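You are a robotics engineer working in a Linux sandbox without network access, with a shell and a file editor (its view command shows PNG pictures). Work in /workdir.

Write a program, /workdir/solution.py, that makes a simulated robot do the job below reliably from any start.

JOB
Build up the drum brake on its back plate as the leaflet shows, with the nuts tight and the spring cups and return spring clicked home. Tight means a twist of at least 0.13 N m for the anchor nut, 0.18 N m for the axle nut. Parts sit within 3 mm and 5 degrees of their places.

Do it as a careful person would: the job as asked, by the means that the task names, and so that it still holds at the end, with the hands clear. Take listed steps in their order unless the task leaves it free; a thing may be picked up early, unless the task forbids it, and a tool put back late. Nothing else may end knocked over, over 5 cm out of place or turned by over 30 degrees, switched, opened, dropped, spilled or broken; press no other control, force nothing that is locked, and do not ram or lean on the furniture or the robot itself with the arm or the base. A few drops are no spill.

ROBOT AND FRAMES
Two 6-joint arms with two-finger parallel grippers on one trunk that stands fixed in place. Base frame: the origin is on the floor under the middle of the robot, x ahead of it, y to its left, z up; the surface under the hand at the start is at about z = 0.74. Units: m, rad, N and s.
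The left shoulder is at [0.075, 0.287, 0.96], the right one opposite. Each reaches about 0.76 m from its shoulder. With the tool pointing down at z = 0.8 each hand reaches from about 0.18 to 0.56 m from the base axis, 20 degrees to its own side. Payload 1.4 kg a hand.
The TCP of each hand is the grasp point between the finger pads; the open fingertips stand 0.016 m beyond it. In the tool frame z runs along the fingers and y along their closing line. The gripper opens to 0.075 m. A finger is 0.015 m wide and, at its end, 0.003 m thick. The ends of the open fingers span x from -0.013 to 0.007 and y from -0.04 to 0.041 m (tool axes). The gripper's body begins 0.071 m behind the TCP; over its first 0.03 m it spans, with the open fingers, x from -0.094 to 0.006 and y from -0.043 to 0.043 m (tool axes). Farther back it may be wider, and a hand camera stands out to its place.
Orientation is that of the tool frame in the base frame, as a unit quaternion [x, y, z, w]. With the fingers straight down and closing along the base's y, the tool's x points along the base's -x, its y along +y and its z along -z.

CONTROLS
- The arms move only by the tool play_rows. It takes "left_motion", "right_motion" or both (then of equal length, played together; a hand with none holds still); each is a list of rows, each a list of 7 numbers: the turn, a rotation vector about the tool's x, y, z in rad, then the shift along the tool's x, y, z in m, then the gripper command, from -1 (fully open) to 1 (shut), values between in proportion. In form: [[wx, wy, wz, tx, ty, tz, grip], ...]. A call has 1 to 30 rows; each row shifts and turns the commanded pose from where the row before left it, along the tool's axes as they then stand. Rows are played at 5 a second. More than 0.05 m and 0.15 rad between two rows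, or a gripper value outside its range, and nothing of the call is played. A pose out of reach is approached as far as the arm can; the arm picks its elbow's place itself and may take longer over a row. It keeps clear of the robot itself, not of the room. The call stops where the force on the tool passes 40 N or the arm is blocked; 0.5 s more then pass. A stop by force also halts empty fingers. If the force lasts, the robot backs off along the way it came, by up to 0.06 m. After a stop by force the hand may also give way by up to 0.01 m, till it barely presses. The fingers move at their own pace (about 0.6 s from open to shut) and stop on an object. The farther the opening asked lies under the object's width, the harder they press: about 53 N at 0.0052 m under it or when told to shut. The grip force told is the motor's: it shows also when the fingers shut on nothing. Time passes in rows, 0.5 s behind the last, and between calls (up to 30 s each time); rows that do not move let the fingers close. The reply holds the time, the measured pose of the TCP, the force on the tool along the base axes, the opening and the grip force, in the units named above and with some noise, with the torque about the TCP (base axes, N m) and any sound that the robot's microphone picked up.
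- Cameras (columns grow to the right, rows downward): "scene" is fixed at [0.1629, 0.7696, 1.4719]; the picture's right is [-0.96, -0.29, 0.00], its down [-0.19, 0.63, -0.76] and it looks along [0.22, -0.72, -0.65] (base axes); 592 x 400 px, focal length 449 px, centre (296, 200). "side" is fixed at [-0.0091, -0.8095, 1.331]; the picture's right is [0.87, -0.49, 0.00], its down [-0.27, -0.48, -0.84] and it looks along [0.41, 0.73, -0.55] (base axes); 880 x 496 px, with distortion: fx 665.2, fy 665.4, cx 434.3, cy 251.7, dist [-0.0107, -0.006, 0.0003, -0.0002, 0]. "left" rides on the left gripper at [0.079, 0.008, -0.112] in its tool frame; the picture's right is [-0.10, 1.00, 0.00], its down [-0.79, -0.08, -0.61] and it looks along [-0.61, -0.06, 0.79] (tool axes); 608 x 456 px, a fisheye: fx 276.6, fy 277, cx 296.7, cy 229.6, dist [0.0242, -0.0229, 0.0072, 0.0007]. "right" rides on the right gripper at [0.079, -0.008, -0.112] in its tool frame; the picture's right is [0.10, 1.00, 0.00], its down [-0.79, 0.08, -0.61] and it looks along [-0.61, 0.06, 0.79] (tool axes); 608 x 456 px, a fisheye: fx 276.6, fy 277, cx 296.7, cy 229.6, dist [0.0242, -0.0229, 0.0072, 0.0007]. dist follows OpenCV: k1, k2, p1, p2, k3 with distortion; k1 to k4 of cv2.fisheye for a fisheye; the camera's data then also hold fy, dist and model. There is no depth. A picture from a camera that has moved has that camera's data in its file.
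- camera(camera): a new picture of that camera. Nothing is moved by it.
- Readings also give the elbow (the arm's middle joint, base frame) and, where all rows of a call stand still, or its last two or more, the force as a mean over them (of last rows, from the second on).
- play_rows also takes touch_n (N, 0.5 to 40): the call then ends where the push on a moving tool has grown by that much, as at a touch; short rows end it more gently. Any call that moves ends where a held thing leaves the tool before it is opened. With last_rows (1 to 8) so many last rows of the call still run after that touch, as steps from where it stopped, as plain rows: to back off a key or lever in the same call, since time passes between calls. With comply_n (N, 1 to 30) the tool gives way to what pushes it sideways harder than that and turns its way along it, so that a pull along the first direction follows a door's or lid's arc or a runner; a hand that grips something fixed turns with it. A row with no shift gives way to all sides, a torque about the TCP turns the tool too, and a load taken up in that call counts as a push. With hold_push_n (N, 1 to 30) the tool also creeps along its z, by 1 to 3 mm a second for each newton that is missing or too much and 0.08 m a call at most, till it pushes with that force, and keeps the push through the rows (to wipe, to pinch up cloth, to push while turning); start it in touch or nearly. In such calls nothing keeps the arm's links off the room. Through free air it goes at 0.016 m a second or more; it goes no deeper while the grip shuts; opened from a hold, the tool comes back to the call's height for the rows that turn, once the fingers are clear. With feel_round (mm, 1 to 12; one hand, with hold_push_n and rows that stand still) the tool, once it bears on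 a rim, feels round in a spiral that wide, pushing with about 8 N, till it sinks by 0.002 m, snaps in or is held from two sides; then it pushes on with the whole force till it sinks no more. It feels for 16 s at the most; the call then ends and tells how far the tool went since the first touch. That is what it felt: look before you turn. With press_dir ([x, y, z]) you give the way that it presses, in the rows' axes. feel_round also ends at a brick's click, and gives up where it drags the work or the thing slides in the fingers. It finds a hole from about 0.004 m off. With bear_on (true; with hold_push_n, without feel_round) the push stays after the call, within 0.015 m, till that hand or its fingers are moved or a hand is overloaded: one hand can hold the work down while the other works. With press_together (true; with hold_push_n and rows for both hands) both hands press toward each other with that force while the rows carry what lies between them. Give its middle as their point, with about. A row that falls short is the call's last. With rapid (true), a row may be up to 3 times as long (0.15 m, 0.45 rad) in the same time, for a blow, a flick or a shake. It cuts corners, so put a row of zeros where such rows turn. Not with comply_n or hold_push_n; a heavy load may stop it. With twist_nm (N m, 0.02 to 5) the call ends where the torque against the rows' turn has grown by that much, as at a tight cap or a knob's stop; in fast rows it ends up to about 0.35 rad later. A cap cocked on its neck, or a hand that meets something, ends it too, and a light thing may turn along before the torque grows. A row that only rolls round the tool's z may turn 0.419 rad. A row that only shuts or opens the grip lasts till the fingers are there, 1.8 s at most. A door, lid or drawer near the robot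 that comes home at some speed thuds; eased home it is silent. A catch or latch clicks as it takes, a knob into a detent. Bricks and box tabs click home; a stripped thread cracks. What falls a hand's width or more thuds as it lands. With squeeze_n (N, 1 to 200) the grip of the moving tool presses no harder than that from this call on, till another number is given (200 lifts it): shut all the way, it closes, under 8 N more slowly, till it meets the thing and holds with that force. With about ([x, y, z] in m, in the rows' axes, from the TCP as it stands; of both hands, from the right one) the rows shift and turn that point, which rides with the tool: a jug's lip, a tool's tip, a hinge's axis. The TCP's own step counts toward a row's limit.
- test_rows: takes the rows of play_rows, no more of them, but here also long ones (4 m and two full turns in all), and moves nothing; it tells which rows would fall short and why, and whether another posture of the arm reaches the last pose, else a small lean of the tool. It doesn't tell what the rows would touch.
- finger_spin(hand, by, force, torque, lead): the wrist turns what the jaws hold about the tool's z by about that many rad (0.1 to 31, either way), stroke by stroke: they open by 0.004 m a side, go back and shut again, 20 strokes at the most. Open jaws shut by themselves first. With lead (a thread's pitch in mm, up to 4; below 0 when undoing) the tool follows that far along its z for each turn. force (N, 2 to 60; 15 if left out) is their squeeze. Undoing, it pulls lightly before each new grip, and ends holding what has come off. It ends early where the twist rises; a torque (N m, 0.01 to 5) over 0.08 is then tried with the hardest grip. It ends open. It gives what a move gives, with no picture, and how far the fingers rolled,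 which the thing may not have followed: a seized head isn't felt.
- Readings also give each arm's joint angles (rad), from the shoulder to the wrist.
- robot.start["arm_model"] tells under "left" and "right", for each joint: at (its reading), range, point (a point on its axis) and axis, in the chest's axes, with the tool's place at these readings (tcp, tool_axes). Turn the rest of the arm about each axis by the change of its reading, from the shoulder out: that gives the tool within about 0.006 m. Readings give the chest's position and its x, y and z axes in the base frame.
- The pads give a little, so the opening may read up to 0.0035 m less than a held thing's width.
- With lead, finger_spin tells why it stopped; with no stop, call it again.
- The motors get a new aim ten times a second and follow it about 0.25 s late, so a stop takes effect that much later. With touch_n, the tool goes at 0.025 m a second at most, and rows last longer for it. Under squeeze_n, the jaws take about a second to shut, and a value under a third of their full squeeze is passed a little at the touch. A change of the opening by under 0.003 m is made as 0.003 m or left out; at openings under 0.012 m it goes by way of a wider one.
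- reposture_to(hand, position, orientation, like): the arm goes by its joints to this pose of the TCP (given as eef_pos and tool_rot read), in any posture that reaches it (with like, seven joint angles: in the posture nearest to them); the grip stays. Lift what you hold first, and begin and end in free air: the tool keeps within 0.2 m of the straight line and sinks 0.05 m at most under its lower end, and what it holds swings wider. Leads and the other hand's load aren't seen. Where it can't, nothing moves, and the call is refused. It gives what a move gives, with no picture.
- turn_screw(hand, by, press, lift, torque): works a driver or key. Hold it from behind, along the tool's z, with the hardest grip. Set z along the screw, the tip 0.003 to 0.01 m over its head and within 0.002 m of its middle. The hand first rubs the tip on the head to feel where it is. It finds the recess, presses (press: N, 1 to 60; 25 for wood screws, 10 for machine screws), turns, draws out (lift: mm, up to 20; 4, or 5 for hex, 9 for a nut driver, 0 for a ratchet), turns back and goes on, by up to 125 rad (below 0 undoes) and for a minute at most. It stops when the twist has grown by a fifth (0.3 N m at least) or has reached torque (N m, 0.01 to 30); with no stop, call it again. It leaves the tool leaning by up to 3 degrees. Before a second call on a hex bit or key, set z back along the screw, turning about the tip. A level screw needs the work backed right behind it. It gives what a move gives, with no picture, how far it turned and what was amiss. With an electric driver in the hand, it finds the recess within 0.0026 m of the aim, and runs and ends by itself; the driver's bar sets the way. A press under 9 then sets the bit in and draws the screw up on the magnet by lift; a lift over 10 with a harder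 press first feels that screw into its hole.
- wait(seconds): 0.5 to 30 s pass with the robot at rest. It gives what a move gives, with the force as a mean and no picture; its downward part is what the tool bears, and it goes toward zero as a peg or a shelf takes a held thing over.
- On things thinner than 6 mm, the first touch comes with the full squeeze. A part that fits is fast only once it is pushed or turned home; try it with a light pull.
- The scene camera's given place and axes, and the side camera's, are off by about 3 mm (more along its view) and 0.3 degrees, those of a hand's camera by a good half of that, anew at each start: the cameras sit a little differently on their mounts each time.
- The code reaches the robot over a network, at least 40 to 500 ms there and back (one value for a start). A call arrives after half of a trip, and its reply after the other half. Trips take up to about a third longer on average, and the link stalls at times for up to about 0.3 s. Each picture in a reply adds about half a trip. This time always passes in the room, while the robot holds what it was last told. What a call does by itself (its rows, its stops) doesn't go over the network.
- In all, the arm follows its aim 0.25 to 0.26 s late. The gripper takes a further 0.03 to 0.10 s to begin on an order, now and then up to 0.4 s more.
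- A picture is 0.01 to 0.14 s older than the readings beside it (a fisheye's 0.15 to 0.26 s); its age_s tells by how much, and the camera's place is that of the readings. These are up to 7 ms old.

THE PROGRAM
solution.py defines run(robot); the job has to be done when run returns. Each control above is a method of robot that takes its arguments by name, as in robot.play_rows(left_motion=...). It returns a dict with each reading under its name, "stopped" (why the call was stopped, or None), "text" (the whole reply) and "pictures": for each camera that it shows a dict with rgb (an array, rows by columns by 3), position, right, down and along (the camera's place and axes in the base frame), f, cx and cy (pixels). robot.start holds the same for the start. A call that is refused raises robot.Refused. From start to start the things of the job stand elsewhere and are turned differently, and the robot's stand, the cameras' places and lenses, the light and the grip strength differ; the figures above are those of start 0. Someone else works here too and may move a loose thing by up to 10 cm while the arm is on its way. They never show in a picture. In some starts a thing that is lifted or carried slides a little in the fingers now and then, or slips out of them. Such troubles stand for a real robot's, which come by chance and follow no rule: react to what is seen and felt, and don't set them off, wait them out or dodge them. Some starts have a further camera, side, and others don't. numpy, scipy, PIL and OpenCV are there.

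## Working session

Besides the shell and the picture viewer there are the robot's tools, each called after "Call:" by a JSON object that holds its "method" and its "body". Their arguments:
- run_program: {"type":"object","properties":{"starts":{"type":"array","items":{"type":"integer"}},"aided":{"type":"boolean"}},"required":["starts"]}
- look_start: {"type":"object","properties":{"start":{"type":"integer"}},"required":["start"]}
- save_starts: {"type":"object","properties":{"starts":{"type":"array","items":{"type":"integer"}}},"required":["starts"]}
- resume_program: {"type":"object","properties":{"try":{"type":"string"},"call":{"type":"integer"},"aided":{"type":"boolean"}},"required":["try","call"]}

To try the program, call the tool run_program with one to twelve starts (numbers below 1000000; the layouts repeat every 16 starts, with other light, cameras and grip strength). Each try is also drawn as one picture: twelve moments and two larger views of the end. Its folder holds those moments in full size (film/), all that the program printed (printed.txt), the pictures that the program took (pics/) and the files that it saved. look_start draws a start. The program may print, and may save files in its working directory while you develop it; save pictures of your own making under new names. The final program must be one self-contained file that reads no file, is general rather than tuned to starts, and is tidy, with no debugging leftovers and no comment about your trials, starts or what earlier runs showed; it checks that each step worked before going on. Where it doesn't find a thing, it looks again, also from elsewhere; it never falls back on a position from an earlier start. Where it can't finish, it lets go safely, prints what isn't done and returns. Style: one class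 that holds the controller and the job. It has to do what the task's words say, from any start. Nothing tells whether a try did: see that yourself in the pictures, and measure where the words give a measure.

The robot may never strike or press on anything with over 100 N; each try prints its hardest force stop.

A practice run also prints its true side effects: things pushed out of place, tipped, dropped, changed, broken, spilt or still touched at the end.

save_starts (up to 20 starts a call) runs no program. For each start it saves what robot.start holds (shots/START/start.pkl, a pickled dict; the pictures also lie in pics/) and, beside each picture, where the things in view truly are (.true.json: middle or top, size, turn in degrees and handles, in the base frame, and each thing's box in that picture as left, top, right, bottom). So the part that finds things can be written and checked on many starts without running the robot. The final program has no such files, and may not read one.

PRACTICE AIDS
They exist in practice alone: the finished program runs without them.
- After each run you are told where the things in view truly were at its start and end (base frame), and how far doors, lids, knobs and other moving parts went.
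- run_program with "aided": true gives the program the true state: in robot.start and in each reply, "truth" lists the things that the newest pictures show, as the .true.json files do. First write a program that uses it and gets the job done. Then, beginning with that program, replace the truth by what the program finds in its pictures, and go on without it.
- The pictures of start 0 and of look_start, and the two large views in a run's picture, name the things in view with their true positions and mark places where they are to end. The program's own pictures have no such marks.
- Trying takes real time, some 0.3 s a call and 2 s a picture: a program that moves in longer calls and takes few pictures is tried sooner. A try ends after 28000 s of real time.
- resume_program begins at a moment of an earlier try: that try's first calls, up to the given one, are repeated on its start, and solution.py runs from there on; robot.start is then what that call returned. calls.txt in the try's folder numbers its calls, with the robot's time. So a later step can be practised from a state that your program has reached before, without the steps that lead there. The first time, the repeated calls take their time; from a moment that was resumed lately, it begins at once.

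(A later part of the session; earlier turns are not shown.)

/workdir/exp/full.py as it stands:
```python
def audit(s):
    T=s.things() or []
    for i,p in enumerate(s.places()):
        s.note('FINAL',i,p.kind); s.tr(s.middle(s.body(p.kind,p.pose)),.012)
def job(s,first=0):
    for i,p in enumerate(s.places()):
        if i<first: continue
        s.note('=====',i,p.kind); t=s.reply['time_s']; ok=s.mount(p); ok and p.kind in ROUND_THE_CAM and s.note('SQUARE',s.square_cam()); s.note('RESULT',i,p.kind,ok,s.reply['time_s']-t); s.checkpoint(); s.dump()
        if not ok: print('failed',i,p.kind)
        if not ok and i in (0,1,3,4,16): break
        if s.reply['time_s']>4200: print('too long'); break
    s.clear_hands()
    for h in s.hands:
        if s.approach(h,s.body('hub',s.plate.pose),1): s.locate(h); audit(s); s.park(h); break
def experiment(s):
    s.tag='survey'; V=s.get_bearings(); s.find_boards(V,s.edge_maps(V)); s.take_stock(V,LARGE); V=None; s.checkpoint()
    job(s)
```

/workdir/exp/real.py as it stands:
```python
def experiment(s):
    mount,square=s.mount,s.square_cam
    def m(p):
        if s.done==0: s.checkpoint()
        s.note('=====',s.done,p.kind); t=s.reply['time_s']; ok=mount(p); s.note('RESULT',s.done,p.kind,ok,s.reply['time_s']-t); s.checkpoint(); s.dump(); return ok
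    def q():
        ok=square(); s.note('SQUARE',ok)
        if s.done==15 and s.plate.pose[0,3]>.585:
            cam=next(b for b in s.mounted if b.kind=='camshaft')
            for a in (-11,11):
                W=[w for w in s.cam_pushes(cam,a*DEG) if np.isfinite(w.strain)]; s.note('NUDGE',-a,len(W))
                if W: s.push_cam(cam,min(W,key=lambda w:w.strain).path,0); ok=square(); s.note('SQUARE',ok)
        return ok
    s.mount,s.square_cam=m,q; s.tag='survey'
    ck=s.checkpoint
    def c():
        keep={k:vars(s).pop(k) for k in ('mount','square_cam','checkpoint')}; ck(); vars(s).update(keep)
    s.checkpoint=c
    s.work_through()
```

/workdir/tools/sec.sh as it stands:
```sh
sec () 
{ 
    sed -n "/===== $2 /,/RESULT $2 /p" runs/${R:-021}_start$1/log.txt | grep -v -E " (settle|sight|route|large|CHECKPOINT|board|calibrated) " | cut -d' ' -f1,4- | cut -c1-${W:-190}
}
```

```bash
cd /workdir; sleep 100; tail -5 tmp/dry35.txt; ls exp; diff <(python - <<'E'
print(open('/workdir/exp/real.py').read())
E
) exp/full.py | head -30; cat tools/build.py
```

```text
anchor bush True 68 3; anchor bush True 61 3; cam bush True 54 4; left shoe True 72 2; right shoe True 71 2; sq True camshaft True 116 20; sq True roller True 93 19; sq True roller True 95 22; link True 57 2; anchor nut True 455 5; anchor nut True 462 8; steady spring True 65 3; steady spring True 74 3; cup True 65 2; cup True 66 3; sq True return spring True 171 38; hub True 105 3; washer True 73 3; axle nut True 613 4; full.py
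ident.py
ins.py
ins2.py
peck.py
probe.py
real.py
rol.py
seq1.py
seq2.py
stiff.py
survey.py
survey2.py
0a1,14
> def audit(s):
>     T=s.things() or []
>     for i,p in enumerate(s.places()):
>         s.note('FINAL',i,p.kind); s.tr(s.middle(s.body(p.kind,p.pose)),.012)
> def job(s,first=0):
>     for i,p in enumerate(s.places()):
>         if i<first: continue
>         s.note('=====',i,p.kind); t=s.reply['time_s']; ok=s.mount(p); ok and p.kind in ROUND_THE_CAM and s.note('SQUARE',s.square_cam()); s.note('RESULT',i,p.kind,ok,s.reply['time_s']-t); s.checkpoint(); s.dump()
>         if not ok: print('failed',i,p.kind)
>         if not ok and i in (0,1,3,4,16): break
>         if s.reply['time_s']>4200: print('too long'); break
>     s.clear_hands()
>     for h in s.hands:
>         if s.approach(h,s.body('hub',s.plate.pose),1): s.locate(h); audit(s); s.park(h); break
2,20c16,17
<     mount,square=s.mount,s.square_cam
<     def m(p):
<         if s.done==0: s.checkpoint()
<         s.note('=====',s.done,p.kind); t=s.reply['time_s']; ok=mount(p); s.note('RESULT',s.done,p.kind,ok,s.reply['time_s']-t); s.checkpoint(); s.dump(); return ok
<     def q():
<         ok=square(); s.note('SQUARE',ok)
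<         if s.done==15 and s.plate.pose[0,3]>.585:
<             cam=next(b for b in s.mounted if b.kind=='camshaft')
<             for a in (-11,11):
<                 W=[w for w in s.cam_pushes(cam,a*DEG) if np.isfinite(w.strain)]; s.note('NUDGE',-a,len(W))
<                 if W: s.push_cam(cam,min(W,key=lambda w:w.strain).path,0); ok=square(); s.note('SQUARE',ok)
<         return ok
<     s.mount,s.square_cam=m,q; s.tag='survey'
<     ck=s.checkpoint
import sys,re; sys.path.insert(0,'/workdir/tools')
from dev import source
s=source()
if len(sys.argv)>1: s+=open('/workdir/tools/harness.py').read()+open(sys.argv[1]).read()
else: s=''.join(l for l in s.splitlines(True) if not l.rstrip().endswith('#dev'))
compile(s,'solution.py','exec'); open('/workdir/solution.py','w').write(s); print(len(s.splitlines()),'lines')
```

```bash
cd /workdir; rm -rf tmp/src_bak7; cp -r src tmp/src_bak7; python tools/build.py exp/real.py; python -m pyflakes solution.py 2>&1 | head; sed -n '20,60p' exp/real.py; pkill -f dry.py
```

```text
2873 lines
python3.13: No module named pyflakes
```

Call:
{"method": "run_program", "body": {"starts": [128,129,130,132,133,134,135,136,137,138,141,142]}}

```text
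start 128: the program ran to its end; ended at 3884 s after 1277 calls; force stops 1, the hardest at 40 N; side effects: none; picture: runs/028_start128/film.png
truly, at the start (base frame, m): anchor bush middle [0.504, 0.201, 0.762], turned -19.0 degrees; left trailer brakeshoe middle [0.464, 0.313, 0.769], turned -90.0 degrees; cam roller middle [0.361, 0.126, 0.751], turned 5.0 degrees; blue steady spring middle [0.43, 0.175, 0.759], turned -90.0 degrees; anchor bush middle [0.513, -0.274, 0.762], turned 93.0 degrees; right trailer brakeshoe middle [0.464, -0.363, 0.769], turned -90.0 degrees; cam roller middle [0.548, -0.254, 0.759], turned 8.0 degrees; blue steady spring middle [0.43, -0.225, 0.759], turned -90.0 degrees; flanged cam bush middle [0.441, 0.405, 0.75], turned -48.0 degrees; brake camshaft middle [0.465, 0.27, 0.777], turned -90.0 degrees; anchor link middle [0.322, 0.193, 0.762], turned -90.0 degrees; alloy hub middle [0.274, -0.383, 0.778], turned -166.0 degrees; black axle washer middle [0.295, -0.24, 0.762], turned -90.0 degrees; spring cup middle [0.295, 0.355, 0.756], turned 170.0 degrees; anchor nut middle [0.231, -0.068, 0.745], turned -168.0 degrees; spring cup middle [0.52, -0.162, 0.744], turned 62.0 degrees
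truly, at the end (base frame, m): anchor bush middle [0.325, -0.001, 0.8], turned -83.0 degrees; left trailer brakeshoe middle [0.405, 0.036, 0.807], turned -90.0 degrees; cam roller middle [0.487, -0.049, 0.816], turned -51.0 degrees; blue steady spring middle [0.405, 0.065, 0.816], turned -118.0 degrees; anchor bush middle [0.325, -0.049, 0.8], turned 172.0 degrees; right trailer brakeshoe middle [0.404, -0.086, 0.807], turned -91.0 degrees; cam roller middle [0.488, -0.002, 0.816], turned 98.0 degrees; blue steady spring middle [0.403, -0.113, 0.816], turned -61.0 degrees; flanged cam bush middle [0.487, -0.025, 0.788], turned -129.0 degrees; brake camshaft middle [0.488, -0.025, 0.8], turned -88.0 degrees; anchor link middle [0.325, -0.024, 0.812], turned -90.0 degrees; alloy hub middle [0.405, -0.025, 0.842], turned -106.0 degrees; black axle washer middle [0.404, -0.025, 0.87], turned -45.0 degrees; spring cup middle [0.405, -0.113, 0.828], turned 169.0 degrees; anchor nut middle [0.325, -0.049, 0.819], turned -143.0 degrees; spring cup middle [0.405, 0.063, 0.828], turned -23.0 degrees
The brake is built up.

start 129: the program ran to its end; ended at 3515 s after 1221 calls; force stops 3, the hardest at 40 N; side effects: none; picture: runs/028_start129/film.png
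truly, at the start (base frame, m): anchor bush middle [0.274, 0.209, 0.75], turned -126.0 degrees; left trailer brakeshoe middle [0.582, 0.321, 0.763], turned -132.0 degrees; cam roller middle [0.513, 0.123, 0.747], turned 142.0 degrees; blue steady spring middle [0.48, 0.175, 0.759], turned -90.0 degrees; anchor bush middle [0.304, -0.116, 0.75], turned 6.0 degrees; right trailer brakeshoe middle [0.515, -0.363, 0.769], turned -90.0 degrees; cam roller middle [0.261, -0.298, 0.747], turned 74.0 degrees; blue steady spring middle [0.48, -0.225, 0.759], turned -90.0 degrees; flanged cam bush middle [0.371, 0.441, 0.75], turned 110.0 degrees; brake camshaft middle [0.435, 0.399, 0.765], turned -55.0 degrees; anchor link middle [0.372, 0.193, 0.762], turned -90.0 degrees; alloy hub middle [0.345, -0.365, 0.778], turned -90.0 degrees; black axle washer middle [0.345, -0.24, 0.762], turned -90.0 degrees; spring cup middle [0.438, 0.139, 0.756], turned -113.0 degrees; anchor nut middle [0.299, 0.087, 0.745], turned 20.0 degrees; spring cup middle [0.333, -0.199, 0.756], turned 175.0 degrees
truly, at the end (base frame, m): anchor bush middle [0.375, -0.001, 0.8], turned 157.0 degrees; left trailer brakeshoe middle [0.454, 0.037, 0.807], turned -90.0 degrees; cam roller middle [0.537, -0.002, 0.816], turned 157.0 degrees; blue steady spring middle [0.455, 0.063, 0.816], turned -72.0 degrees; anchor bush middle [0.374, -0.049, 0.8], turned 23.0 degrees; right trailer brakeshoe middle [0.454, -0.085, 0.807], turned -90.0 degrees; cam roller middle [0.536, -0.046, 0.816], turned -30.0 degrees; blue steady spring middle [0.454, -0.111, 0.816], turned -61.0 degrees; flanged cam bush middle [0.537, -0.024, 0.788], turned 53.0 degrees; brake camshaft middle [0.537, -0.024, 0.8], turned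 -90.0 degrees; anchor link middle [0.375, -0.024, 0.812], turned -91.0 degrees; alloy hub middle [0.455, -0.025, 0.842], turned -46.0 degrees; black axle washer middle [0.454, -0.025, 0.87], turned -60.0 degrees; spring cup middle [0.455, -0.113, 0.828], turned -140.0 degrees; anchor nut middle [0.375, -0.001, 0.819], turned 6.0 degrees; spring cup middle [0.455, 0.063, 0.828], turned -155.0 degrees
The brake is built up.

start 130: the program ran to its end; ended at 1590 s after 545 calls; force stops 0; side effects: none; picture: runs/028_start130/film.png
truly, at the start (base frame, m): anchor bush middle [0.443, 0.123, 0.75], turned 165.0 degrees; left trailer brakeshoe middle [0.514, 0.313, 0.769], turned -90.0 degrees; cam roller middle [0.562, 0.219, 0.759], turned 7.0 degrees; blue steady spring middle [0.48, 0.175, 0.759], turned -90.0 degrees; anchor bush middle [0.558, -0.161, 0.749], turned 2.0 degrees; right trailer brakeshoe middle [0.509, -0.364, 0.769], turned -89.0 degrees; cam roller middle [0.295, -0.127, 0.747], turned 82.0 degrees; blue steady spring middle [0.471, -0.227, 0.759], turned -89.0 degrees; flanged cam bush middle [0.503, 0.403, 0.75], turned -118.0 degrees; brake camshaft middle [0.363, 0.096, 0.749], turned 91.0 degrees; anchor link middle [0.372, 0.193, 0.762], turned -90.0 degrees; alloy hub middle [0.298, -0.358, 0.778], turned -142.0 degrees; black axle washer middle [0.336, -0.245, 0.762], turned -89.0 degrees; spring cup middle [0.297, 0.237, 0.756], turned 133.0 degrees; anchor nut middle [0.424, 0.435, 0.745], turned 58.0 degrees; spring cup middle [0.384, -0.224, 0.756], turned 151.0 degrees
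truly, at the end (base frame, m): anchor bush middle [0.375, -0.001, 0.8], turned -158.0 degrees; left trailer brakeshoe middle [0.454, 0.036, 0.807], turned -90.0 degrees; cam roller middle [0.536, -0.003, 0.816], turned -65.0 degrees; blue steady spring middle [0.479, 0.175, 0.759], turned -90.0 degrees; anchor bush middle [0.375, -0.049, 0.8], turned 98.0 degrees; right trailer brakeshoe middle [0.454, -0.086, 0.807], turned -90.0 degrees; cam roller middle [0.537, -0.048, 0.816], turned 112.0 degrees; blue steady spring middle [0.471, -0.227, 0.759], turned -89.0 degrees; flanged cam bush middle [0.537, -0.024, 0.788], turned -112.0 degrees; brake camshaft middle [0.537, -0.024, 0.8], turned 89.0 degrees; anchor link middle [0.358, -0.011, 0.812], turned -90.0 degrees; alloy hub middle [0.298, -0.358, 0.778], turned -142.0 degrees; black axle washer middle [0.336, -0.245, 0.762], turned -89.0 degrees; spring cup middle [0.296, 0.237, 0.756], turned 133.0 degrees; anchor nut middle [0.424, 0.435, 0.745], turned 58.0 degrees; spring cup middle [0.384, -0.224, 0.756], turned 151.0 degrees
Not done: link, anchor nut, anchor nut, steady spring, steady spring, cup, cup, return spring, hub, washer, axle nut

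start 132: the program ran to its end; ended at 1693 s after 422 calls; force stops 0; side effects: none; picture: runs/028_start132/film.png
truly, at the start (base frame, m): anchor bush middle [0.415, 0.129, 0.75], turned -57.0 degrees; left trailer brakeshoe middle [0.664, 0.263, 0.769], turned -90.0 degrees; cam roller middle [0.675, 0.132, 0.759], turned -53.0 degrees; blue steady spring middle [0.63, 0.125, 0.759], turned -90.0 degrees; anchor bush middle [0.45, -0.264, 0.762], turned -2.0 degrees; right trailer brakeshoe middle [0.665, -0.413, 0.769], turned -90.0 degrees; cam roller middle [0.56, -0.274, 0.759], turned 68.0 degrees; blue steady spring middle [0.63, -0.275, 0.759], turned -90.0 degrees; flanged cam bush middle [0.537, 0.369, 0.75], turned -179.0 degrees; brake camshaft middle [0.424, 0.211, 0.765], turned 180.0 degrees; anchor link middle [0.522, 0.143, 0.762], turned -90.0 degrees; alloy hub middle [0.462, -0.431, 0.778], turned -136.0 degrees; black axle washer middle [0.495, -0.29, 0.762], turned -90.0 degrees; spring cup middle [0.726, 0.154, 0.756], turned 157.0 degrees; anchor nut middle [0.415, 0.252, 0.745], turned -91.0 degrees; spring cup middle [0.449, -0.16, 0.744], turned -22.0 degrees
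truly, at the end (base frame, m): anchor bush middle [0.525, -0.051, 0.8], turned -72.0 degrees; left trailer brakeshoe middle [0.664, 0.263, 0.769], turned -90.0 degrees; cam roller middle [0.675, 0.132, 0.759], turned -53.0 degrees; blue steady spring middle [0.63, 0.125, 0.759], turned -90.0 degrees; anchor bush middle [0.525, -0.099, 0.8], turned 28.0 degrees; right trailer brakeshoe middle [0.665, -0.413, 0.769], turned -90.0 degrees; cam roller middle [0.56, -0.274, 0.759], turned 68.0 degrees; blue steady spring middle [0.63, -0.275, 0.759], turned -90.0 degrees; flanged cam bush middle [0.473, -0.195, 0.75], turned 23.0 degrees; brake camshaft middle [0.424, 0.211, 0.765], turned 180.0 degrees; anchor link middle [0.522, 0.143, 0.762], turned -90.0 degrees; alloy hub middle [0.462, -0.431, 0.778], turned -136.0 degrees; black axle washer middle [0.495, -0.29, 0.762], turned -90.0 degrees; spring cup middle [0.726, 0.154, 0.756], turned 157.0 degrees; anchor nut middle [0.415, 0.252, 0.745], turned -91.0 degrees; spring cup middle [0.449, -0.16, 0.744], turned -22.0 degrees
Not done: cam bush, left shoe, right shoe, camshaft, roller, roller, link, anchor nut, anchor nut, steady spring, steady spring, cup, cup, return spring, hub, washer, axle nut

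start 133: the program ran to its end; ended at 3962 s after 1391 calls; force stops 1, the hardest at 40 N; side effects: none; picture: runs/028_start133/film.png
truly, at the start (base frame, m): anchor bush middle [0.587, 0.166, 0.762], turned -86.0 degrees; left trailer brakeshoe middle [0.564, 0.263, 0.769], turned -90.0 degrees; cam roller middle [0.593, 0.128, 0.759], turned -55.0 degrees; blue steady spring middle [0.53, 0.125, 0.759], turned -90.0 degrees; anchor bush middle [0.419, -0.217, 0.749], turned 2.0 degrees; right trailer brakeshoe middle [0.56, -0.412, 0.769], turned -88.0 degrees; cam roller middle [0.69, -0.326, 0.747], turned -80.0 degrees; blue steady spring middle [0.521, -0.275, 0.759], turned -88.0 degrees; flanged cam bush middle [0.501, 0.361, 0.75], turned 171.0 degrees; brake camshaft middle [0.496, 0.069, 0.765], turned 53.0 degrees; anchor link middle [0.422, 0.143, 0.762], turned -90.0 degrees; alloy hub middle [0.391, -0.419, 0.778], turned -88.0 degrees; black axle washer middle [0.387, -0.294, 0.762], turned -88.0 degrees; spring cup middle [0.349, 0.044, 0.744], turned -157.0 degrees; anchor nut middle [0.346, -0.022, 0.745], turned 30.0 degrees; spring cup middle [0.436, -0.273, 0.756], turned -175.0 degrees
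truly, at the end (base frame, m): anchor bush middle [0.424, -0.051, 0.8], turned -116.0 degrees; left trailer brakeshoe middle [0.504, -0.014, 0.807], turned -90.0 degrees; cam roller middle [0.586, -0.096, 0.816], turned -99.0 degrees; blue steady spring middle [0.504, -0.163, 0.816], turned -120.0 degrees; anchor bush middle [0.425, -0.099, 0.8], turned 54.0 degrees; right trailer brakeshoe middle [0.504, -0.136, 0.807], turned -89.0 degrees; cam roller middle [0.587, -0.053, 0.816], turned -34.0 degrees; blue steady spring middle [0.506, 0.015, 0.816], turned -59.0 degrees; flanged cam bush middle [0.587, -0.074, 0.788], turned 113.0 degrees; brake camshaft middle [0.587, -0.074, 0.8], turned 91.0 degrees; anchor link middle [0.425, -0.074, 0.812], turned -91.0 degrees; alloy hub middle [0.505, -0.075, 0.842], turned -44.0 degrees; black axle washer middle [0.504, -0.075, 0.87], turned 26.0 degrees; spring cup middle [0.505, -0.163, 0.828], turned -173.0 degrees; anchor nut middle [0.425, -0.051, 0.819], turned -40.0 degrees; spring cup middle [0.505, 0.013, 0.828], turned -145.0 degrees
The brake is built up.

start 134: the program ran to its end; ended at 3370 s after 1185 calls; force stops 2, the hardest at 40 N; side effects: none; picture: runs/028_start134/film.png
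truly, at the start (base frame, m): anchor bush middle [0.499, 0.175, 0.762], turned 105.0 degrees; left trailer brakeshoe middle [0.514, 0.263, 0.769], turned -90.0 degrees; cam roller middle [0.635, 0.276, 0.747], turned 171.0 degrees; blue steady spring middle [0.48, 0.125, 0.759], turned -90.0 degrees; anchor bush middle [0.589, -0.314, 0.762], turned -4.0 degrees; right trailer brakeshoe middle [0.502, -0.424, 0.769], turned -91.0 degrees; cam roller middle [0.348, -0.246, 0.759], turned 71.0 degrees; blue steady spring middle [0.47, -0.285, 0.759], turned -91.0 degrees; flanged cam bush middle [0.367, 0.342, 0.75], turned 95.0 degrees; brake camshaft middle [0.302, -0.001, 0.765], turned 174.0 degrees; anchor link middle [0.372, 0.143, 0.762], turned -90.0 degrees; alloy hub middle [0.312, -0.391, 0.778], turned -160.0 degrees; black axle washer middle [0.335, -0.298, 0.762], turned -91.0 degrees; spring cup middle [0.335, 0.167, 0.756], turned 72.0 degrees; anchor nut middle [0.567, 0.358, 0.745], turned 123.0 degrees; spring cup middle [0.523, -0.225, 0.744], turned 11.0 degrees
truly, at the end (base frame, m): anchor bush middle [0.374, -0.099, 0.8], turned 53.0 degrees; left trailer brakeshoe middle [0.454, -0.013, 0.807], turned -90.0 degrees; cam roller middle [0.537, -0.051, 0.816], turned 96.0 degrees; blue steady spring middle [0.453, 0.013, 0.816], turned -74.0 degrees; anchor bush middle [0.375, -0.05, 0.8], turned 21.0 degrees; right trailer brakeshoe middle [0.455, -0.135, 0.807], turned -90.0 degrees; cam roller middle [0.537, -0.096, 0.816], turned 133.0 degrees; blue steady spring middle [0.456, -0.162, 0.816], turned -75.0 degrees; flanged cam bush middle [0.537, -0.074, 0.788], turned -38.0 degrees; brake camshaft middle [0.537, -0.074, 0.8], turned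 90.0 degrees; anchor link middle [0.375, -0.075, 0.812], turned -91.0 degrees; alloy hub middle [0.455, -0.074, 0.842], turned -115.0 degrees; black axle washer middle [0.456, -0.075, 0.87], turned 29.0 degrees; spring cup middle [0.455, -0.163, 0.828], turned 27.0 degrees; anchor nut middle [0.375, -0.099, 0.819], turned 45.0 degrees; spring cup middle [0.455, 0.013, 0.828], turned 32.0 degrees
The brake is built up.

start 135: the program ran to its end; ended at 4122 s after 1291 calls; force stops 0; side effects: none; picture: runs/028_start135/film.png
truly, at the start (base frame, m): anchor bush middle [0.605, 0.342, 0.75], turned -107.0 degrees; left trailer brakeshoe middle [0.586, 0.227, 0.77], turned 91.0 degrees; cam roller middle [0.625, 0.127, 0.759], turned -171.0 degrees; blue steady spring middle [0.53, 0.125, 0.759], turned -90.0 degrees; anchor bush middle [0.617, -0.25, 0.762], turned -178.0 degrees; right trailer brakeshoe middle [0.565, -0.413, 0.769], turned -90.0 degrees; cam roller middle [0.329, -0.27, 0.752], turned 127.0 degrees; blue steady spring middle [0.53, -0.275, 0.759], turned -90.0 degrees; flanged cam bush middle [0.413, 0.248, 0.762], turned -19.0 degrees; brake camshaft middle [0.343, -0.045, 0.765], turned -75.0 degrees; anchor link middle [0.422, 0.143, 0.762], turned -90.0 degrees; alloy hub middle [0.395, -0.415, 0.778], turned -90.0 degrees; black axle washer middle [0.395, -0.29, 0.762], turned -90.0 degrees; spring cup middle [0.324, 0.208, 0.744], turned 158.0 degrees; anchor nut middle [0.497, 0.4, 0.745], turned 180.0 degrees; spring cup middle [0.4, -0.223, 0.744], turned 82.0 degrees
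truly, at the end (base frame, m): anchor bush middle [0.425, -0.051, 0.8], turned 143.0 degrees; left trailer brakeshoe middle [0.504, -0.014, 0.807], turned -90.0 degrees; cam roller middle [0.588, -0.098, 0.816], turned -51.0 degrees; blue steady spring middle [0.503, 0.012, 0.816], turned -78.0 degrees; right trailer brakeshoe middle [0.505, -0.136, 0.807], turned -90.0 degrees; cam roller middle [0.587, -0.053, 0.816], turned -91.0 degrees; blue steady spring middle [0.505, -0.163, 0.816], turned -90.0 degrees; flanged cam bush middle [0.587, -0.074, 0.788], turned -21.0 degrees; brake camshaft middle [0.588, -0.074, 0.8], turned -88.0 degrees; anchor link middle [0.424, -0.075, 0.812], turned -90.0 degrees; alloy hub middle [0.505, -0.075, 0.842], turned -45.0 degrees; black axle washer middle [0.504, -0.075, 0.87], turned 29.0 degrees; spring cup middle [0.505, -0.163, 0.828], turned 159.0 degrees; anchor nut middle [0.425, -0.099, 0.819], turned 64.0 degrees; spring cup middle [0.505, 0.013, 0.828], turned 22.0 degrees; anchor nut middle [0.425, -0.051, 0.819], turned -62.0 degrees
The brake is built up.

start 136: the program ran to its end; ended at 3767 s after 1262 calls; force stops 3, the hardest at 40 N; side effects: none; picture: runs/028_start136/film.png
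truly, at the start (base frame, m): anchor bush middle [0.594, 0.188, 0.762], turned 91.0 degrees; left trailer brakeshoe middle [0.564, 0.263, 0.769], turned -90.0 degrees; cam roller middle [0.439, 0.341, 0.747], turned -39.0 degrees; blue steady spring middle [0.53, 0.125, 0.759], turned -90.0 degrees; anchor bush middle [0.372, -0.211, 0.749], turned -2.0 degrees; right trailer brakeshoe middle [0.542, -0.412, 0.769], turned -91.0 degrees; cam roller middle [0.521, -0.215, 0.75], turned 178.0 degrees; blue steady spring middle [0.51, -0.274, 0.759], turned -91.0 degrees; flanged cam bush middle [0.404, 0.259, 0.762], turned -80.0 degrees; brake camshaft middle [0.58, 0.12, 0.777], turned 174.0 degrees; anchor link middle [0.422, 0.143, 0.762], turned -90.0 degrees; alloy hub middle [0.373, -0.412, 0.778], turned -91.0 degrees; black axle washer middle [0.375, -0.287, 0.762], turned -91.0 degrees; spring cup middle [0.347, -0.065, 0.744], turned 16.0 degrees; anchor nut middle [0.578, 0.38, 0.745], turned -89.0 degrees; spring cup middle [0.397, -0.335, 0.756], turned 54.0 degrees
truly, at the end (base frame, m): anchor bush middle [0.425, -0.051, 0.8], turned 54.0 degrees; left trailer brakeshoe middle [0.505, -0.014, 0.807], turned -89.0 degrees; cam roller middle [0.587, -0.051, 0.816], turned -41.0 degrees; blue steady spring middle [0.504, 0.014, 0.816], turned -123.0 degrees; anchor bush middle [0.425, -0.099, 0.8], turned 82.0 degrees; right trailer brakeshoe middle [0.504, -0.136, 0.807], turned -90.0 degrees; cam roller middle [0.587, -0.097, 0.816], turned -52.0 degrees; blue steady spring middle [0.505, -0.163, 0.816], turned -90.0 degrees; flanged cam bush middle [0.587, -0.075, 0.788], turned -158.0 degrees; brake camshaft middle [0.587, -0.076, 0.8],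 turned -89.0 degrees; anchor link middle [0.425, -0.075, 0.812], turned -91.0 degrees; alloy hub middle [0.505, -0.075, 0.842], turned -45.0 degrees; black axle washer middle [0.504, -0.075, 0.87], turned 25.0 degrees; spring cup middle [0.505, 0.013, 0.828], turned 47.0 degrees; anchor nut middle [0.425, -0.099, 0.819], turned 114.0 degrees; spring cup middle [0.505, -0.163, 0.828], turned 55.0 degrees
The brake is built up.

start 137: the program ran to its end; ended at 5605 s after 1773 calls; force stops 1, the hardest at 40 N; side effects: none; picture: runs/028_start137/film.png
truly, at the start (base frame, m): anchor bush middle [0.614, 0.165, 0.749], turned 0.0 degrees; left trailer brakeshoe middle [0.564, 0.363, 0.769], turned -90.0 degrees; cam roller middle [0.559, 0.277, 0.759], turned -83.0 degrees; blue steady spring middle [0.53, 0.225, 0.759], turned -90.0 degrees; anchor bush middle [0.518, -0.11, 0.749], turned 0.0 degrees; right trailer brakeshoe middle [0.565, -0.313, 0.769], turned -90.0 degrees; cam roller middle [0.631, -0.114, 0.75], turned 1.0 degrees; blue steady spring middle [0.53, -0.175, 0.759], turned -90.0 degrees; flanged cam bush middle [0.346, 0.168, 0.75], turned 76.0 degrees; brake camshaft middle [0.578, 0.462, 0.765], turned -147.0 degrees; anchor link middle [0.422, 0.243, 0.762], turned -90.0 degrees; alloy hub middle [0.395, -0.315, 0.778], turned -90.0 degrees; black axle washer middle [0.395, -0.19, 0.762], turned -90.0 degrees; spring cup middle [0.363, 0.333, 0.756], turned 177.0 degrees; anchor nut middle [0.51, 0.462, 0.745], turned 92.0 degrees; spring cup middle [0.312, -0.281, 0.744], turned 172.0 degrees
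truly, at the end (base frame, m): anchor bush middle [0.425, 0.001, 0.8], turned 141.0 degrees; left trailer brakeshoe middle [0.504, 0.086, 0.807], turned -91.0 degrees; cam roller middle [0.587, 0.046, 0.816], turned -158.0 degrees; blue steady spring middle [0.506, 0.113, 0.816], turned -28.0 degrees; anchor bush middle [0.424, 0.049, 0.8], turned -172.0 degrees; right trailer brakeshoe middle [0.504, -0.036, 0.807], turned -91.0 degrees; cam roller middle [0.587, 0.001, 0.816], turned -25.0 degrees; blue steady spring middle [0.503, -0.062, 0.816], turned -122.0 degrees; flanged cam bush middle [0.587, 0.026, 0.788], turned 138.0 degrees; brake camshaft middle [0.587, 0.026, 0.8], turned -92.0 degrees; anchor link middle [0.424, 0.026, 0.812], turned 90.0 degrees; alloy hub middle [0.505, 0.025, 0.842], turned -46.0 degrees; black axle washer middle [0.504, 0.026, 0.87], turned -149.0 degrees; spring cup middle [0.505, 0.113, 0.828], turned 148.0 degrees; anchor nut middle [0.425, 0.001, 0.819], turned 35.0 degrees; spring cup middle [0.505, -0.063, 0.828], turned -173.0 degrees
The brake is built up.

start 138: the program ran to its end; ended at 3529 s after 1212 calls; force stops 2, the hardest at 40 N; side effects: none; picture: runs/028_start138/film.png
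truly, at the start (base frame, m): anchor bush middle [0.406, -0.029, 0.75], turned 171.0 degrees; left trailer brakeshoe middle [0.601, 0.261, 0.769], turned -90.0 degrees; cam roller middle [0.626, 0.345, 0.747], turned -113.0 degrees; blue steady spring middle [0.565, 0.123, 0.759], turned -90.0 degrees; anchor bush middle [0.603, -0.326, 0.762], turned 99.0 degrees; right trailer brakeshoe middle [0.612, -0.406, 0.769], turned -89.0 degrees; cam roller middle [0.517, -0.267, 0.759], turned 39.0 degrees; blue steady spring middle [0.576, -0.269, 0.759], turned -89.0 degrees; flanged cam bush middle [0.435, 0.273, 0.762], turned -127.0 degrees; brake camshaft middle [0.674, 0.116, 0.777], turned -167.0 degrees; anchor link middle [0.457, 0.142, 0.762], turned -90.0 degrees; alloy hub middle [0.442, -0.41, 0.778], turned -89.0 degrees; black axle washer middle [0.441, -0.285, 0.762], turned -89.0 degrees; spring cup middle [0.444, 0.382, 0.744], turned 74.0 degrees; anchor nut middle [0.372, -0.018, 0.745], turned -6.0 degrees; spring cup middle [0.381, -0.093, 0.744], turned 112.0 degrees
truly, at the end (base frame, m): anchor bush middle [0.475, -0.05, 0.8], turned 140.0 degrees; left trailer brakeshoe middle [0.555, -0.014, 0.807], turned -90.0 degrees; cam roller middle [0.638, -0.098, 0.816], turned -173.0 degrees; blue steady spring middle [0.553, 0.012, 0.816], turned -77.0 degrees; anchor bush middle [0.475, -0.098, 0.8], turned 127.0 degrees; right trailer brakeshoe middle [0.555, -0.136, 0.807], turned -91.0 degrees; cam roller middle [0.637, -0.053, 0.816], turned 99.0 degrees; blue steady spring middle [0.556, -0.164, 0.816], turned -89.0 degrees; flanged cam bush middle [0.636, -0.075, 0.788], turned -84.0 degrees; brake camshaft middle [0.636, -0.074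, 0.8], turned 92.0 degrees; anchor link middle [0.474, -0.074, 0.812], turned -91.0 degrees; alloy hub middle [0.555, -0.075, 0.842], turned -45.0 degrees; black axle washer middle [0.554, -0.075, 0.87], turned -59.0 degrees; spring cup middle [0.555, -0.163, 0.828], turned 29.0 degrees; anchor nut middle [0.475, -0.099, 0.819], turned -166.0 degrees; spring cup middle [0.555, 0.013, 0.828], turned 111.0 degrees
The brake is built up.

start 141: the program ran to its end; ended at 1619 s after 562 calls; force stops 0; side effects: none; picture: runs/028_start141/film.png
truly, at the start (base frame, m): anchor bush middle [0.474, 0.373, 0.762], turned 146.0 degrees; left trailer brakeshoe middle [0.614, 0.313, 0.769], turned -90.0 degrees; cam roller middle [0.744, 0.299, 0.747], turned 73.0 degrees; blue steady spring middle [0.58, 0.175, 0.759], turned -90.0 degrees; anchor bush middle [0.369, -0.175, 0.75], turned 96.0 degrees; right trailer brakeshoe middle [0.615, -0.363, 0.769], turned -90.0 degrees; cam roller middle [0.664, -0.255, 0.759], turned 180.0 degrees; blue steady spring middle [0.58, -0.225, 0.759], turned -90.0 degrees; flanged cam bush middle [0.414, 0.085, 0.75], turned -1.0 degrees; brake camshaft middle [0.482, 0.282, 0.777], turned -116.0 degrees; anchor link middle [0.472, 0.193, 0.762], turned -90.0 degrees; alloy hub middle [0.407, -0.385, 0.778], turned -53.0 degrees; black axle washer middle [0.445, -0.24, 0.762], turned -90.0 degrees; spring cup middle [0.619, 0.228, 0.756], turned -105.0 degrees; anchor nut middle [0.407, 0.447, 0.745], turned -132.0 degrees; spring cup middle [0.384, -0.023, 0.744], turned -14.0 degrees
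truly, at the end (base frame, m): anchor bush middle [0.475, -0.049, 0.8], turned 6.0 degrees; left trailer brakeshoe middle [0.553, 0.037, 0.807], turned -90.0 degrees; cam roller middle [0.774, 0.3, 0.747], turned -16.0 degrees; blue steady spring middle [0.58, 0.175, 0.759], turned -90.0 degrees; anchor bush middle [0.475, -0.001, 0.8], turned 113.0 degrees; right trailer brakeshoe middle [0.555, -0.086, 0.807], turned -90.0 degrees; cam roller middle [0.636, -0.002, 0.816], turned -166.0 degrees; blue steady spring middle [0.58, -0.225, 0.759], turned -90.0 degrees; flanged cam bush middle [0.637, -0.025, 0.788], turned 35.0 degrees; brake camshaft middle [0.637, -0.026, 0.8], turned -93.0 degrees; anchor link middle [0.472, 0.193, 0.762], turned -90.0 degrees; alloy hub middle [0.407, -0.385, 0.778], turned -53.0 degrees; black axle washer middle [0.445, -0.24, 0.762], turned -90.0 degrees; spring cup middle [0.619, 0.228, 0.756], turned -105.0 degrees; anchor nut middle [0.407, 0.447, 0.745], turned -132.0 degrees; spring cup middle [0.384, -0.023, 0.744], turned -14.0 degrees
Not done: roller, link, anchor nut, anchor nut, steady spring, steady spring, cup, cup, return spring, hub, washer, axle nut

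start 142: the program ran to its end; ended at 2895 s after 967 calls; force stops 1, the hardest at 40 N; side effects: none; picture: runs/028_start142/film.png
truly, at the start (base frame, m): anchor bush middle [0.489, 0.346, 0.749], turned -180.0 degrees; left trailer brakeshoe middle [0.614, 0.263, 0.769], turned -90.0 degrees; cam roller middle [0.662, 0.17, 0.759], turned 86.0 degrees; blue steady spring middle [0.58, 0.125, 0.759], turned -90.0 degrees; anchor bush middle [0.41, -0.256, 0.762], turned -145.0 degrees; right trailer brakeshoe middle [0.595, -0.426, 0.769], turned -90.0 degrees; cam roller middle [0.484, -0.258, 0.759], turned 108.0 degrees; blue steady spring middle [0.56, -0.288, 0.759], turned -90.0 degrees; flanged cam bush middle [0.611, 0.368, 0.75], turned 161.0 degrees; brake camshaft middle [0.478, 0.387, 0.765], turned 117.0 degrees; anchor link middle [0.472, 0.143, 0.762], turned -90.0 degrees; alloy hub middle [0.425, -0.429, 0.778], turned -90.0 degrees; black axle washer middle [0.425, -0.304, 0.762], turned -90.0 degrees; spring cup middle [0.403, 0.193, 0.756], turned 156.0 degrees; anchor nut middle [0.751, 0.287, 0.745], turned 18.0 degrees; spring cup middle [0.394, -0.151, 0.744], turned -121.0 degrees
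truly, at the end (base frame, m): anchor bush middle [0.475, -0.099, 0.8], turned -23.0 degrees; left trailer brakeshoe middle [0.553, -0.013, 0.807], turned -90.0 degrees; cam roller middle [0.638, -0.099, 0.816], turned 101.0 degrees; blue steady spring middle [0.58, 0.125, 0.759], turned -90.0 degrees; anchor bush middle [0.475, -0.051, 0.8], turned -113.0 degrees; right trailer brakeshoe middle [0.555, -0.137, 0.807], turned -91.0 degrees; cam roller middle [0.635, -0.052, 0.816], turned 125.0 degrees; blue steady spring middle [0.56, -0.288, 0.759], turned -90.0 degrees; flanged cam bush middle [0.637, -0.074, 0.788], turned 64.0 degrees; brake camshaft middle [0.638, -0.075, 0.8], turned 90.0 degrees; anchor link middle [0.475, -0.074, 0.812], turned -90.0 degrees; alloy hub middle [0.426, -0.429, 0.778], turned -90.0 degrees; black axle washer middle [0.425, -0.304, 0.762], turned -90.0 degrees; spring cup middle [0.403, 0.193, 0.756], turned 156.0 degrees; anchor nut middle [0.782, 0.287, 0.745], turned 102.0 degrees; spring cup middle [0.394, -0.151, 0.744], turned -121.0 degrees
Not done: anchor nut, steady spring, steady spring, cup, cup, return spring, hub, washer, axle nut
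```

```bash
cd /workdir; python tools/build.py; cp solution.py tmp/tidy_028.py; for s in 128 129 130 132 133 134 135 136 137 138 141 142; do echo $s $(tail -1 runs/028_start$s/log.txt | cut -d' ' -f1-3) LOST:$(grep LOST runs/028_start$s/log.txt | cut -d' ' -f5-6 | tr '\n' ',') NS:$(grep -c 'NOT SEATED' runs/028_start$s/log.txt) PF:$(grep -c 'PUT False' runs/028_start$s/log.txt); done; . tools/sec.sh; R=028 W=170 sec 130 8 | grep -v -E ' (settle|route|sight|calibrated) ' | head -60
```

```text
2734 lines
128 1277 3884 5582 LOST:return spring, NS:0 PF:1
129 1221 3515 4760 LOST: NS:0 PF:1
130 545 1590 2102 LOST: NS:1 PF:0
132 422 1693 3847 LOST: NS:0 PF:0
133 1391 3962 5438 LOST:left shoe, NS:1 PF:1
134 1185 3370 4630 LOST: NS:1 PF:0
135 1291 4122 5355 LOST: NS:1 PF:0
136 1262 3767 5155 LOST: NS:0 PF:0
137 1773 5605 8300 LOST:return spring, NS:1 PF:3
138 1212 3529 4949 LOST: NS:0 PF:0
141 562 1619 2094 LOST: NS:0 PF:0
142 967 2895 3620 LOST:roller 0, NS:1 PF:2
386 ===== 8 link
391 inspected link [0.3699 0.1933 0.7657] 1.6 0.648 link/0:0.57
391 plan link ('left', 0.62, -5) False
393 resight link 0.719 [-0.4341 0.876 -0.857]
396 shut left 24 23.1 53.5
398 held link [0.36 0.31 0.23 0.16 0.08 0.10] [0.14 -0.03 0.07 -0.10 0.12 0.05]
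401 located 0.339 [-2.84 2.47 -0.21]
401 held link [0.50 0.45 0.40 0.23 0.23 0.19] [0.72 -0.03 -0.34 0.07 -0.14 0.16]
401 offset [0.29 -0.08 22.66]
403 located 0.316 [-2.62 2.91 -0.30]
403 held link [0.48 0.43 0.38 0.26 0.25 0.19] [0.69 0.02 -0.26 0.03 -0.66 0.06]
403 offset [-1.28 0.33 7.55]
406 touched [-3.94 -0.40 1.84] [1.00 0.00 0.00]
407 swept [10.16 -4.55 1.91]
408 lowered [15.72 -11.23 17.99] 5
410 located 0.244 [-0.9128 -0.3744 0.3008]
410 held link [0.51 0.46 0.26 0.26 0.22 0.19] [0.50 -0.03 -0.27 0.02 1.08 0.16]
412 touched [-8.97 1.54 -9.82] [1.00 0.00 0.00]
413 swept [-4.60 -2.84 -10.86]
414 lowered [-5.62 -4.31 6.15] 5
419 wiggled [-8.06 -3.45 6.03] 16.3 [1.96 -9.99 0.48] [2.38 6.34 -0.09] [3.41 2.46 -0.22] [-7.75 1.19 -0.17]
421 held link [0.52 0.47 0.37 0.30 0.16 0.21] [0.37 -0.04 -0.38 0.10 1.86 0.13]
426 pecked [-3.14 0.95 -10.63]
427 lowered [-2.54 0.02 6.79] 5
432 wiggled [-3.83 -0.92 6.69] 6.34 [0.11 -4.29 0.02] [0.80 2.01 0.61] [0.94 1.28 -0.38] [-1.85 1.00 -0.25]
433 lowered [-2.05 0.59 6.79] 0
433 PUT True
437 located 0.315 [-0.47 3.19 -0.10]
437 check link [0.06 0.04 -0.01 -0.05 0.02 0.02] [2.13 2.06 -0.11] [0.30 0.01 1.86]
439 located 0.333 [-0.21 2.65 -0.05]
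441 located 0.252 [-2.03 -0.97 -0.15]
441 check link [0.03 0.06 -0.01 -0.03 -0.01 -0.01] [0.7354 0.2262 0.2241] [0.7729 -0.0269 -0.554]
441 NOT SEATED
492 spring [-9.32 -4.81 0.57 2.79 2.05 -0.72 -6.33 -10.26 -13.03 -15.07 -16.16 -14.41 -13.08 -13.14 -12.10]
492 stock hub [0.298 -0.3594 0.781] 0.395 {'hub': 0.77}
492 stock return spring [0.2721 0.3504 0.7615] 69.7 {'return spring': 0.53}
492 stock steady spring [0.4802 0.1751 0.7604] 1.71e-06 {'steady spring': 0.61}
492 stock steady spring [0.4712 -0.2265 0.761] 0 {'steady spring': 0.59}
492 stock cup [0.3851 -0.224 0.759] 0 {'anchor nut': 0.32, 'cup': 0.54}
492 stock anchor nut [0.4784 -0.3214 0.7586] 8.54e-07 {'anchor nut': 0.66, 'cup': 0.48}
492 stock anchor nut [0.4245 0.435 0.7466] 0 {'anchor nut': 0.64, 'cup': 0.47}
492 stock cup [0.2964 0.2365 0.7591] 1.21e-06 {'cup': 0.59, 'anchor nut': 0.33}
492 stock washer [0.3366 -0.2458 0.7682] 1.21e-06 {'anchor nut': -0.0, 'cup': 0.0, 'washer': 0.67}
492 stock washer [0.358 0.0144 0.8136] 0 {'cup': -0.01, 'anchor nut': -0.01, 'washer': 0.1}
538 spring [-22.97 -17.04 -5.24 1.47 -0.05 -6.43 -12.94 -18.83 -25.12 -26.93 -31.19 -45.09 -27.67 -26.73 -28.21]
538 stock hub [0.2989 -0.3593 0.7814] 0.334 {'hub': 0.77}
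538 stock return spring [0.2718 0.3536 0.7484] 70.3 {'return spring': 0.52}
538 stock steady spring [0.472 -0.2293 0.7599] 0 {'steady spring': 0.56}
538 stock cup [0.3849 -0.2253 0.7589] 1.21e-06 {'anchor nut': 0.38, 'cup': 0.64}
538 stock steady spring [0.4807 0.1743 0.7608] 0 {'steady spring': 0.61}
538 stock cup [0.2965 0.2366 0.7586] 1.71e-06 {'anchor nut': 0.33, 'cup': 0.7}
538 stock anchor nut [0.4791 -0.3242 0.7578] 0 {'anchor nut': 0.76, 'cup': 0.54}
538 stock washer [0.3362 -0.2452 0.7668] 0 {'anchor nut': 0.02, 'cup': 0.04, 'washer': 0.67}
538 stock axle nut [0.567 -0.2252 0.7587] 0 {'axle nut': 0.81}
538 stock anchor nut [0.6609 -0.2596 0.7503] 90 {'cup': -0.13, 'anchor nut': 0.11, 'washer': -0.11}
538 stock anchor nut [0.4247 0.4348 0.7461] 0 {'anchor nut': 0.7, 'cup': 0.55}
538 stock anchor nut [0.2554 0.3281 0.7509] 90 {'cup': 0.17, 'anchor nut': 0.22}
540 located 0.24 [-1.38 0.84 0.46]
540 check link [0.09 0.12 0.03 0.02 0.00 -0.01] [-0.00 1.79 0.67] [-0.43 -0.03 1.28]
542 located 0.231 [-1.28 0.80 0.52]
```

```bash
cd /workdir; . tools/sec.sh; R=028 W=150 sec 141 7 | grep -v -E ' (settle|route|sight|calibrated|stock) ' | head -50; echo; R=028 W=150 sec 142 10 | grep -v -E ' (settle|route|sight|calibrated|stock) ' | head -50; grep -h -E 'stock (roller) \[0.7|inspected roller' runs/028_start141/log.txt | cut -c1-150; grep -h -E 'stock anchor nut \[0.7|inspected anchor nut' runs/028_start142/log.txt | cut -c1-150
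```

```text
385 ===== 7 roller
390 inspected roller [0.7478 0.3023 0.7477] 0 0.504 roller/0:0.50 cup/0:0.32 cup/0:0.32
390 plan roller None False
390 rough plan ('left', 12.87, 50)
394 resight roller 0.313 [-1.01 -2.98 -0.66]
400 shut left 20.7 0 43.2
406 inspected roller [0.7789 0.2996 0.7478] 2.09e-06 0.501 roller/0:0.50 roller/90:0.07 cup/90:0.05
406 plan roller None False
406 rough plan None
411 inspected anchor nut [0.587 -0.3194 0.7583] 2.7e-06 0.809 anchor nut/0:0.80 cup/180:0.51 cup/180:0.50
415 inspected cup [0.3853 -0.0244 0.7451] 0 0.658 cup/0:0.66 cup/180:0.48 cup/180:0.48
420 inspected anchor nut [0.4093 0.4482 0.7456] 1.71e-06 0.686 anchor nut/0:0.68 cup/180:0.46 cup/180:0.46
424 inspected cup [0.6197 0.2292 0.7578] 1.21e-06 0.539 cup/0:0.53 cup/180:0.38 cup/180:0.38
429 inspected washer [0.4453 -0.2401 0.7642] 1.21e-06 0.736 washer/0:0.73 cup/90:0.06 cup/90:0.00
475 spring [1.61 -3.18 -9.75 -28.69 -28.30 -46.92 -31.19 -23.11 -5.27 -0.55 -4.04 -20.68 -8.60 -7.00 -1.35]
533 spring [-1.87 -5.22 -27.36 -21.29 -12.57 -25.98 -30.21 -11.66 -2.64 -2.84 -6.53 -11.56 -10.96 -20.94 -4.30]
538 inspected cup [0.6197 0.2282 0.7579] 1.21e-06 0.535 cup/0:0.53 cup/180:0.41 cup/180:0.41
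543 inspected cup [0.3847 -0.0233 0.7451] 0 0.633 cup/0:0.63 cup/180:0.48 anchor nut/0:0.34
548 inspected anchor nut [0.4095 0.4481 0.7455] 8.54e-07 0.685 anchor nut/0:0.68 cup/180:0.46 cup/180:0.46
553 inspected anchor nut [0.587 -0.3198 0.758] 0 0.817 anchor nut/0:0.81 cup/180:0.50 cup/180:0.50
561 inspected washer [0.4453 -0.2408 0.7643] 0 0.733 washer/0:0.73 cup/0:-0.01 cup/90:-0.01
561 RESULT 7 roller False 459

787 ===== 10 anchor nut
791 inspected cup [0.3952 -0.1527 0.7465] 0 0.642 cup/0:0.64 cup/180:0.47 cup/180:0.47
796 inspected cup [0.4067 0.1918 0.7577] 1.21e-06 0.624 cup/0:0.62 cup/180:0.43 cup/180:0.43
800 inspected anchor nut [0.7529 0.2893 0.7465] 1.91e-06 0.42 anchor nut/0:0.40 cup/180:0.27 cup/180:0.26
800 plan anchor nut ('left', 1.38, 48) False
805 resight anchor nut 0.44 [-1.79 0.96 -0.92]
811 shut left 16.8 0 41.9
817 inspected anchor nut [0.7602 0.2877 0.7463] 1.21e-06 0.417 anchor nut/0:0.41 cup/180:0.30 cup/180:0.30
817 plan anchor nut ('left', 2.6, 50) True
820 resight anchor nut 0.34 [-0.8653 -0.5195 -0.8148]
823 shut left 19.4 0 41.3
829 inspected anchor nut [0.7832 0.2893 0.7466] 0 0.392 anchor nut/0:0.35 cup/180:0.29 cup/0:0.29
829 plan anchor nut None False
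829 rough plan None
838 inspected washer [0.4239 -0.3063 0.7661] 1.71e-06 0.712 washer/0:0.71 anchor nut/90:0.00 cup/90:-0.02
884 spring [-19.75 -12.67 -0.99 1.92 -0.08 -1.20 -4.34 -8.13 -9.06 -11.94 -31.71 -30.10 -50.72 -40.62 -26.53]
944 spring [-11.85 -7.37 -1.53 1.99 0.45 0.74 -4.26 -9.97 -11.15 -13.68 -16.80 -18.11 -17.29 -16.25 -14.20]
948 inspected cup [0.3944 -0.1532 0.7462] 0 0.617 cup/0:0.61 cup/180:0.46 cup/180:0.46
953 inspected cup [0.4066 0.1911 0.7581] 2.09e-06 0.631 cup/0:0.63 cup/180:0.42 cup/180:0.42
962 inspected washer [0.4238 -0.3057 0.7664] 0 0.73 washer/0:0.73 cup/90:0.03 anchor nut/90:-0.01
966 RESULT 10 anchor nut False 440
52 126 406 stock roller [0.7454 0.2984 0.7482] 1.21e-06 {'anchor nut': 0.27, 'roller': 0.54, 'cup': 0.33}
322 938 1316 inspected roller [0.6659 -0.255 0.7604] 0 0.529 roller/0:0.51 anchor nut/0:0.06 cup/90:0.04
342 1026 1421 inspected roller [0.4013 -0.1485 0.7483] 1.21e-06 0.717 roller/0:0.71 cup/180:0.26 cup/180:0.26
390 1167 1577 inspected roller [0.7478 0.3023 0.7477] 0 0.504 roller/0:0.50 cup/0:0.32 cup/0:0.32
406 1214 1607 inspected roller [0.7789 0.2996 0.7478] 2.09e-06 0.501 roller/0:0.50 roller/90:0.07 cup/90:0.05
669 2082 2630 inspected anchor nut [0.5669 -0.386 0.7589] 0 0.831 anchor nut/0:0.83 cup/180:0.50 cup/180:0.50
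800 2481 3114 inspected anchor nut [0.7529 0.2893 0.7465] 1.91e-06 0.42 anchor nut/0:0.40 cup/180:0.27 cup/180:0.26
817 2530 3159 inspected anchor nut [0.7602 0.2877 0.7463] 1.21e-06 0.417 anchor nut/0:0.41 cup/180:0.30 cup/180:0.30
829 2560 3196 inspected anchor nut [0.7832 0.2893 0.7466] 0 0.392 anchor nut/0:0.35 cup/180:0.29 cup/0:0.29
```

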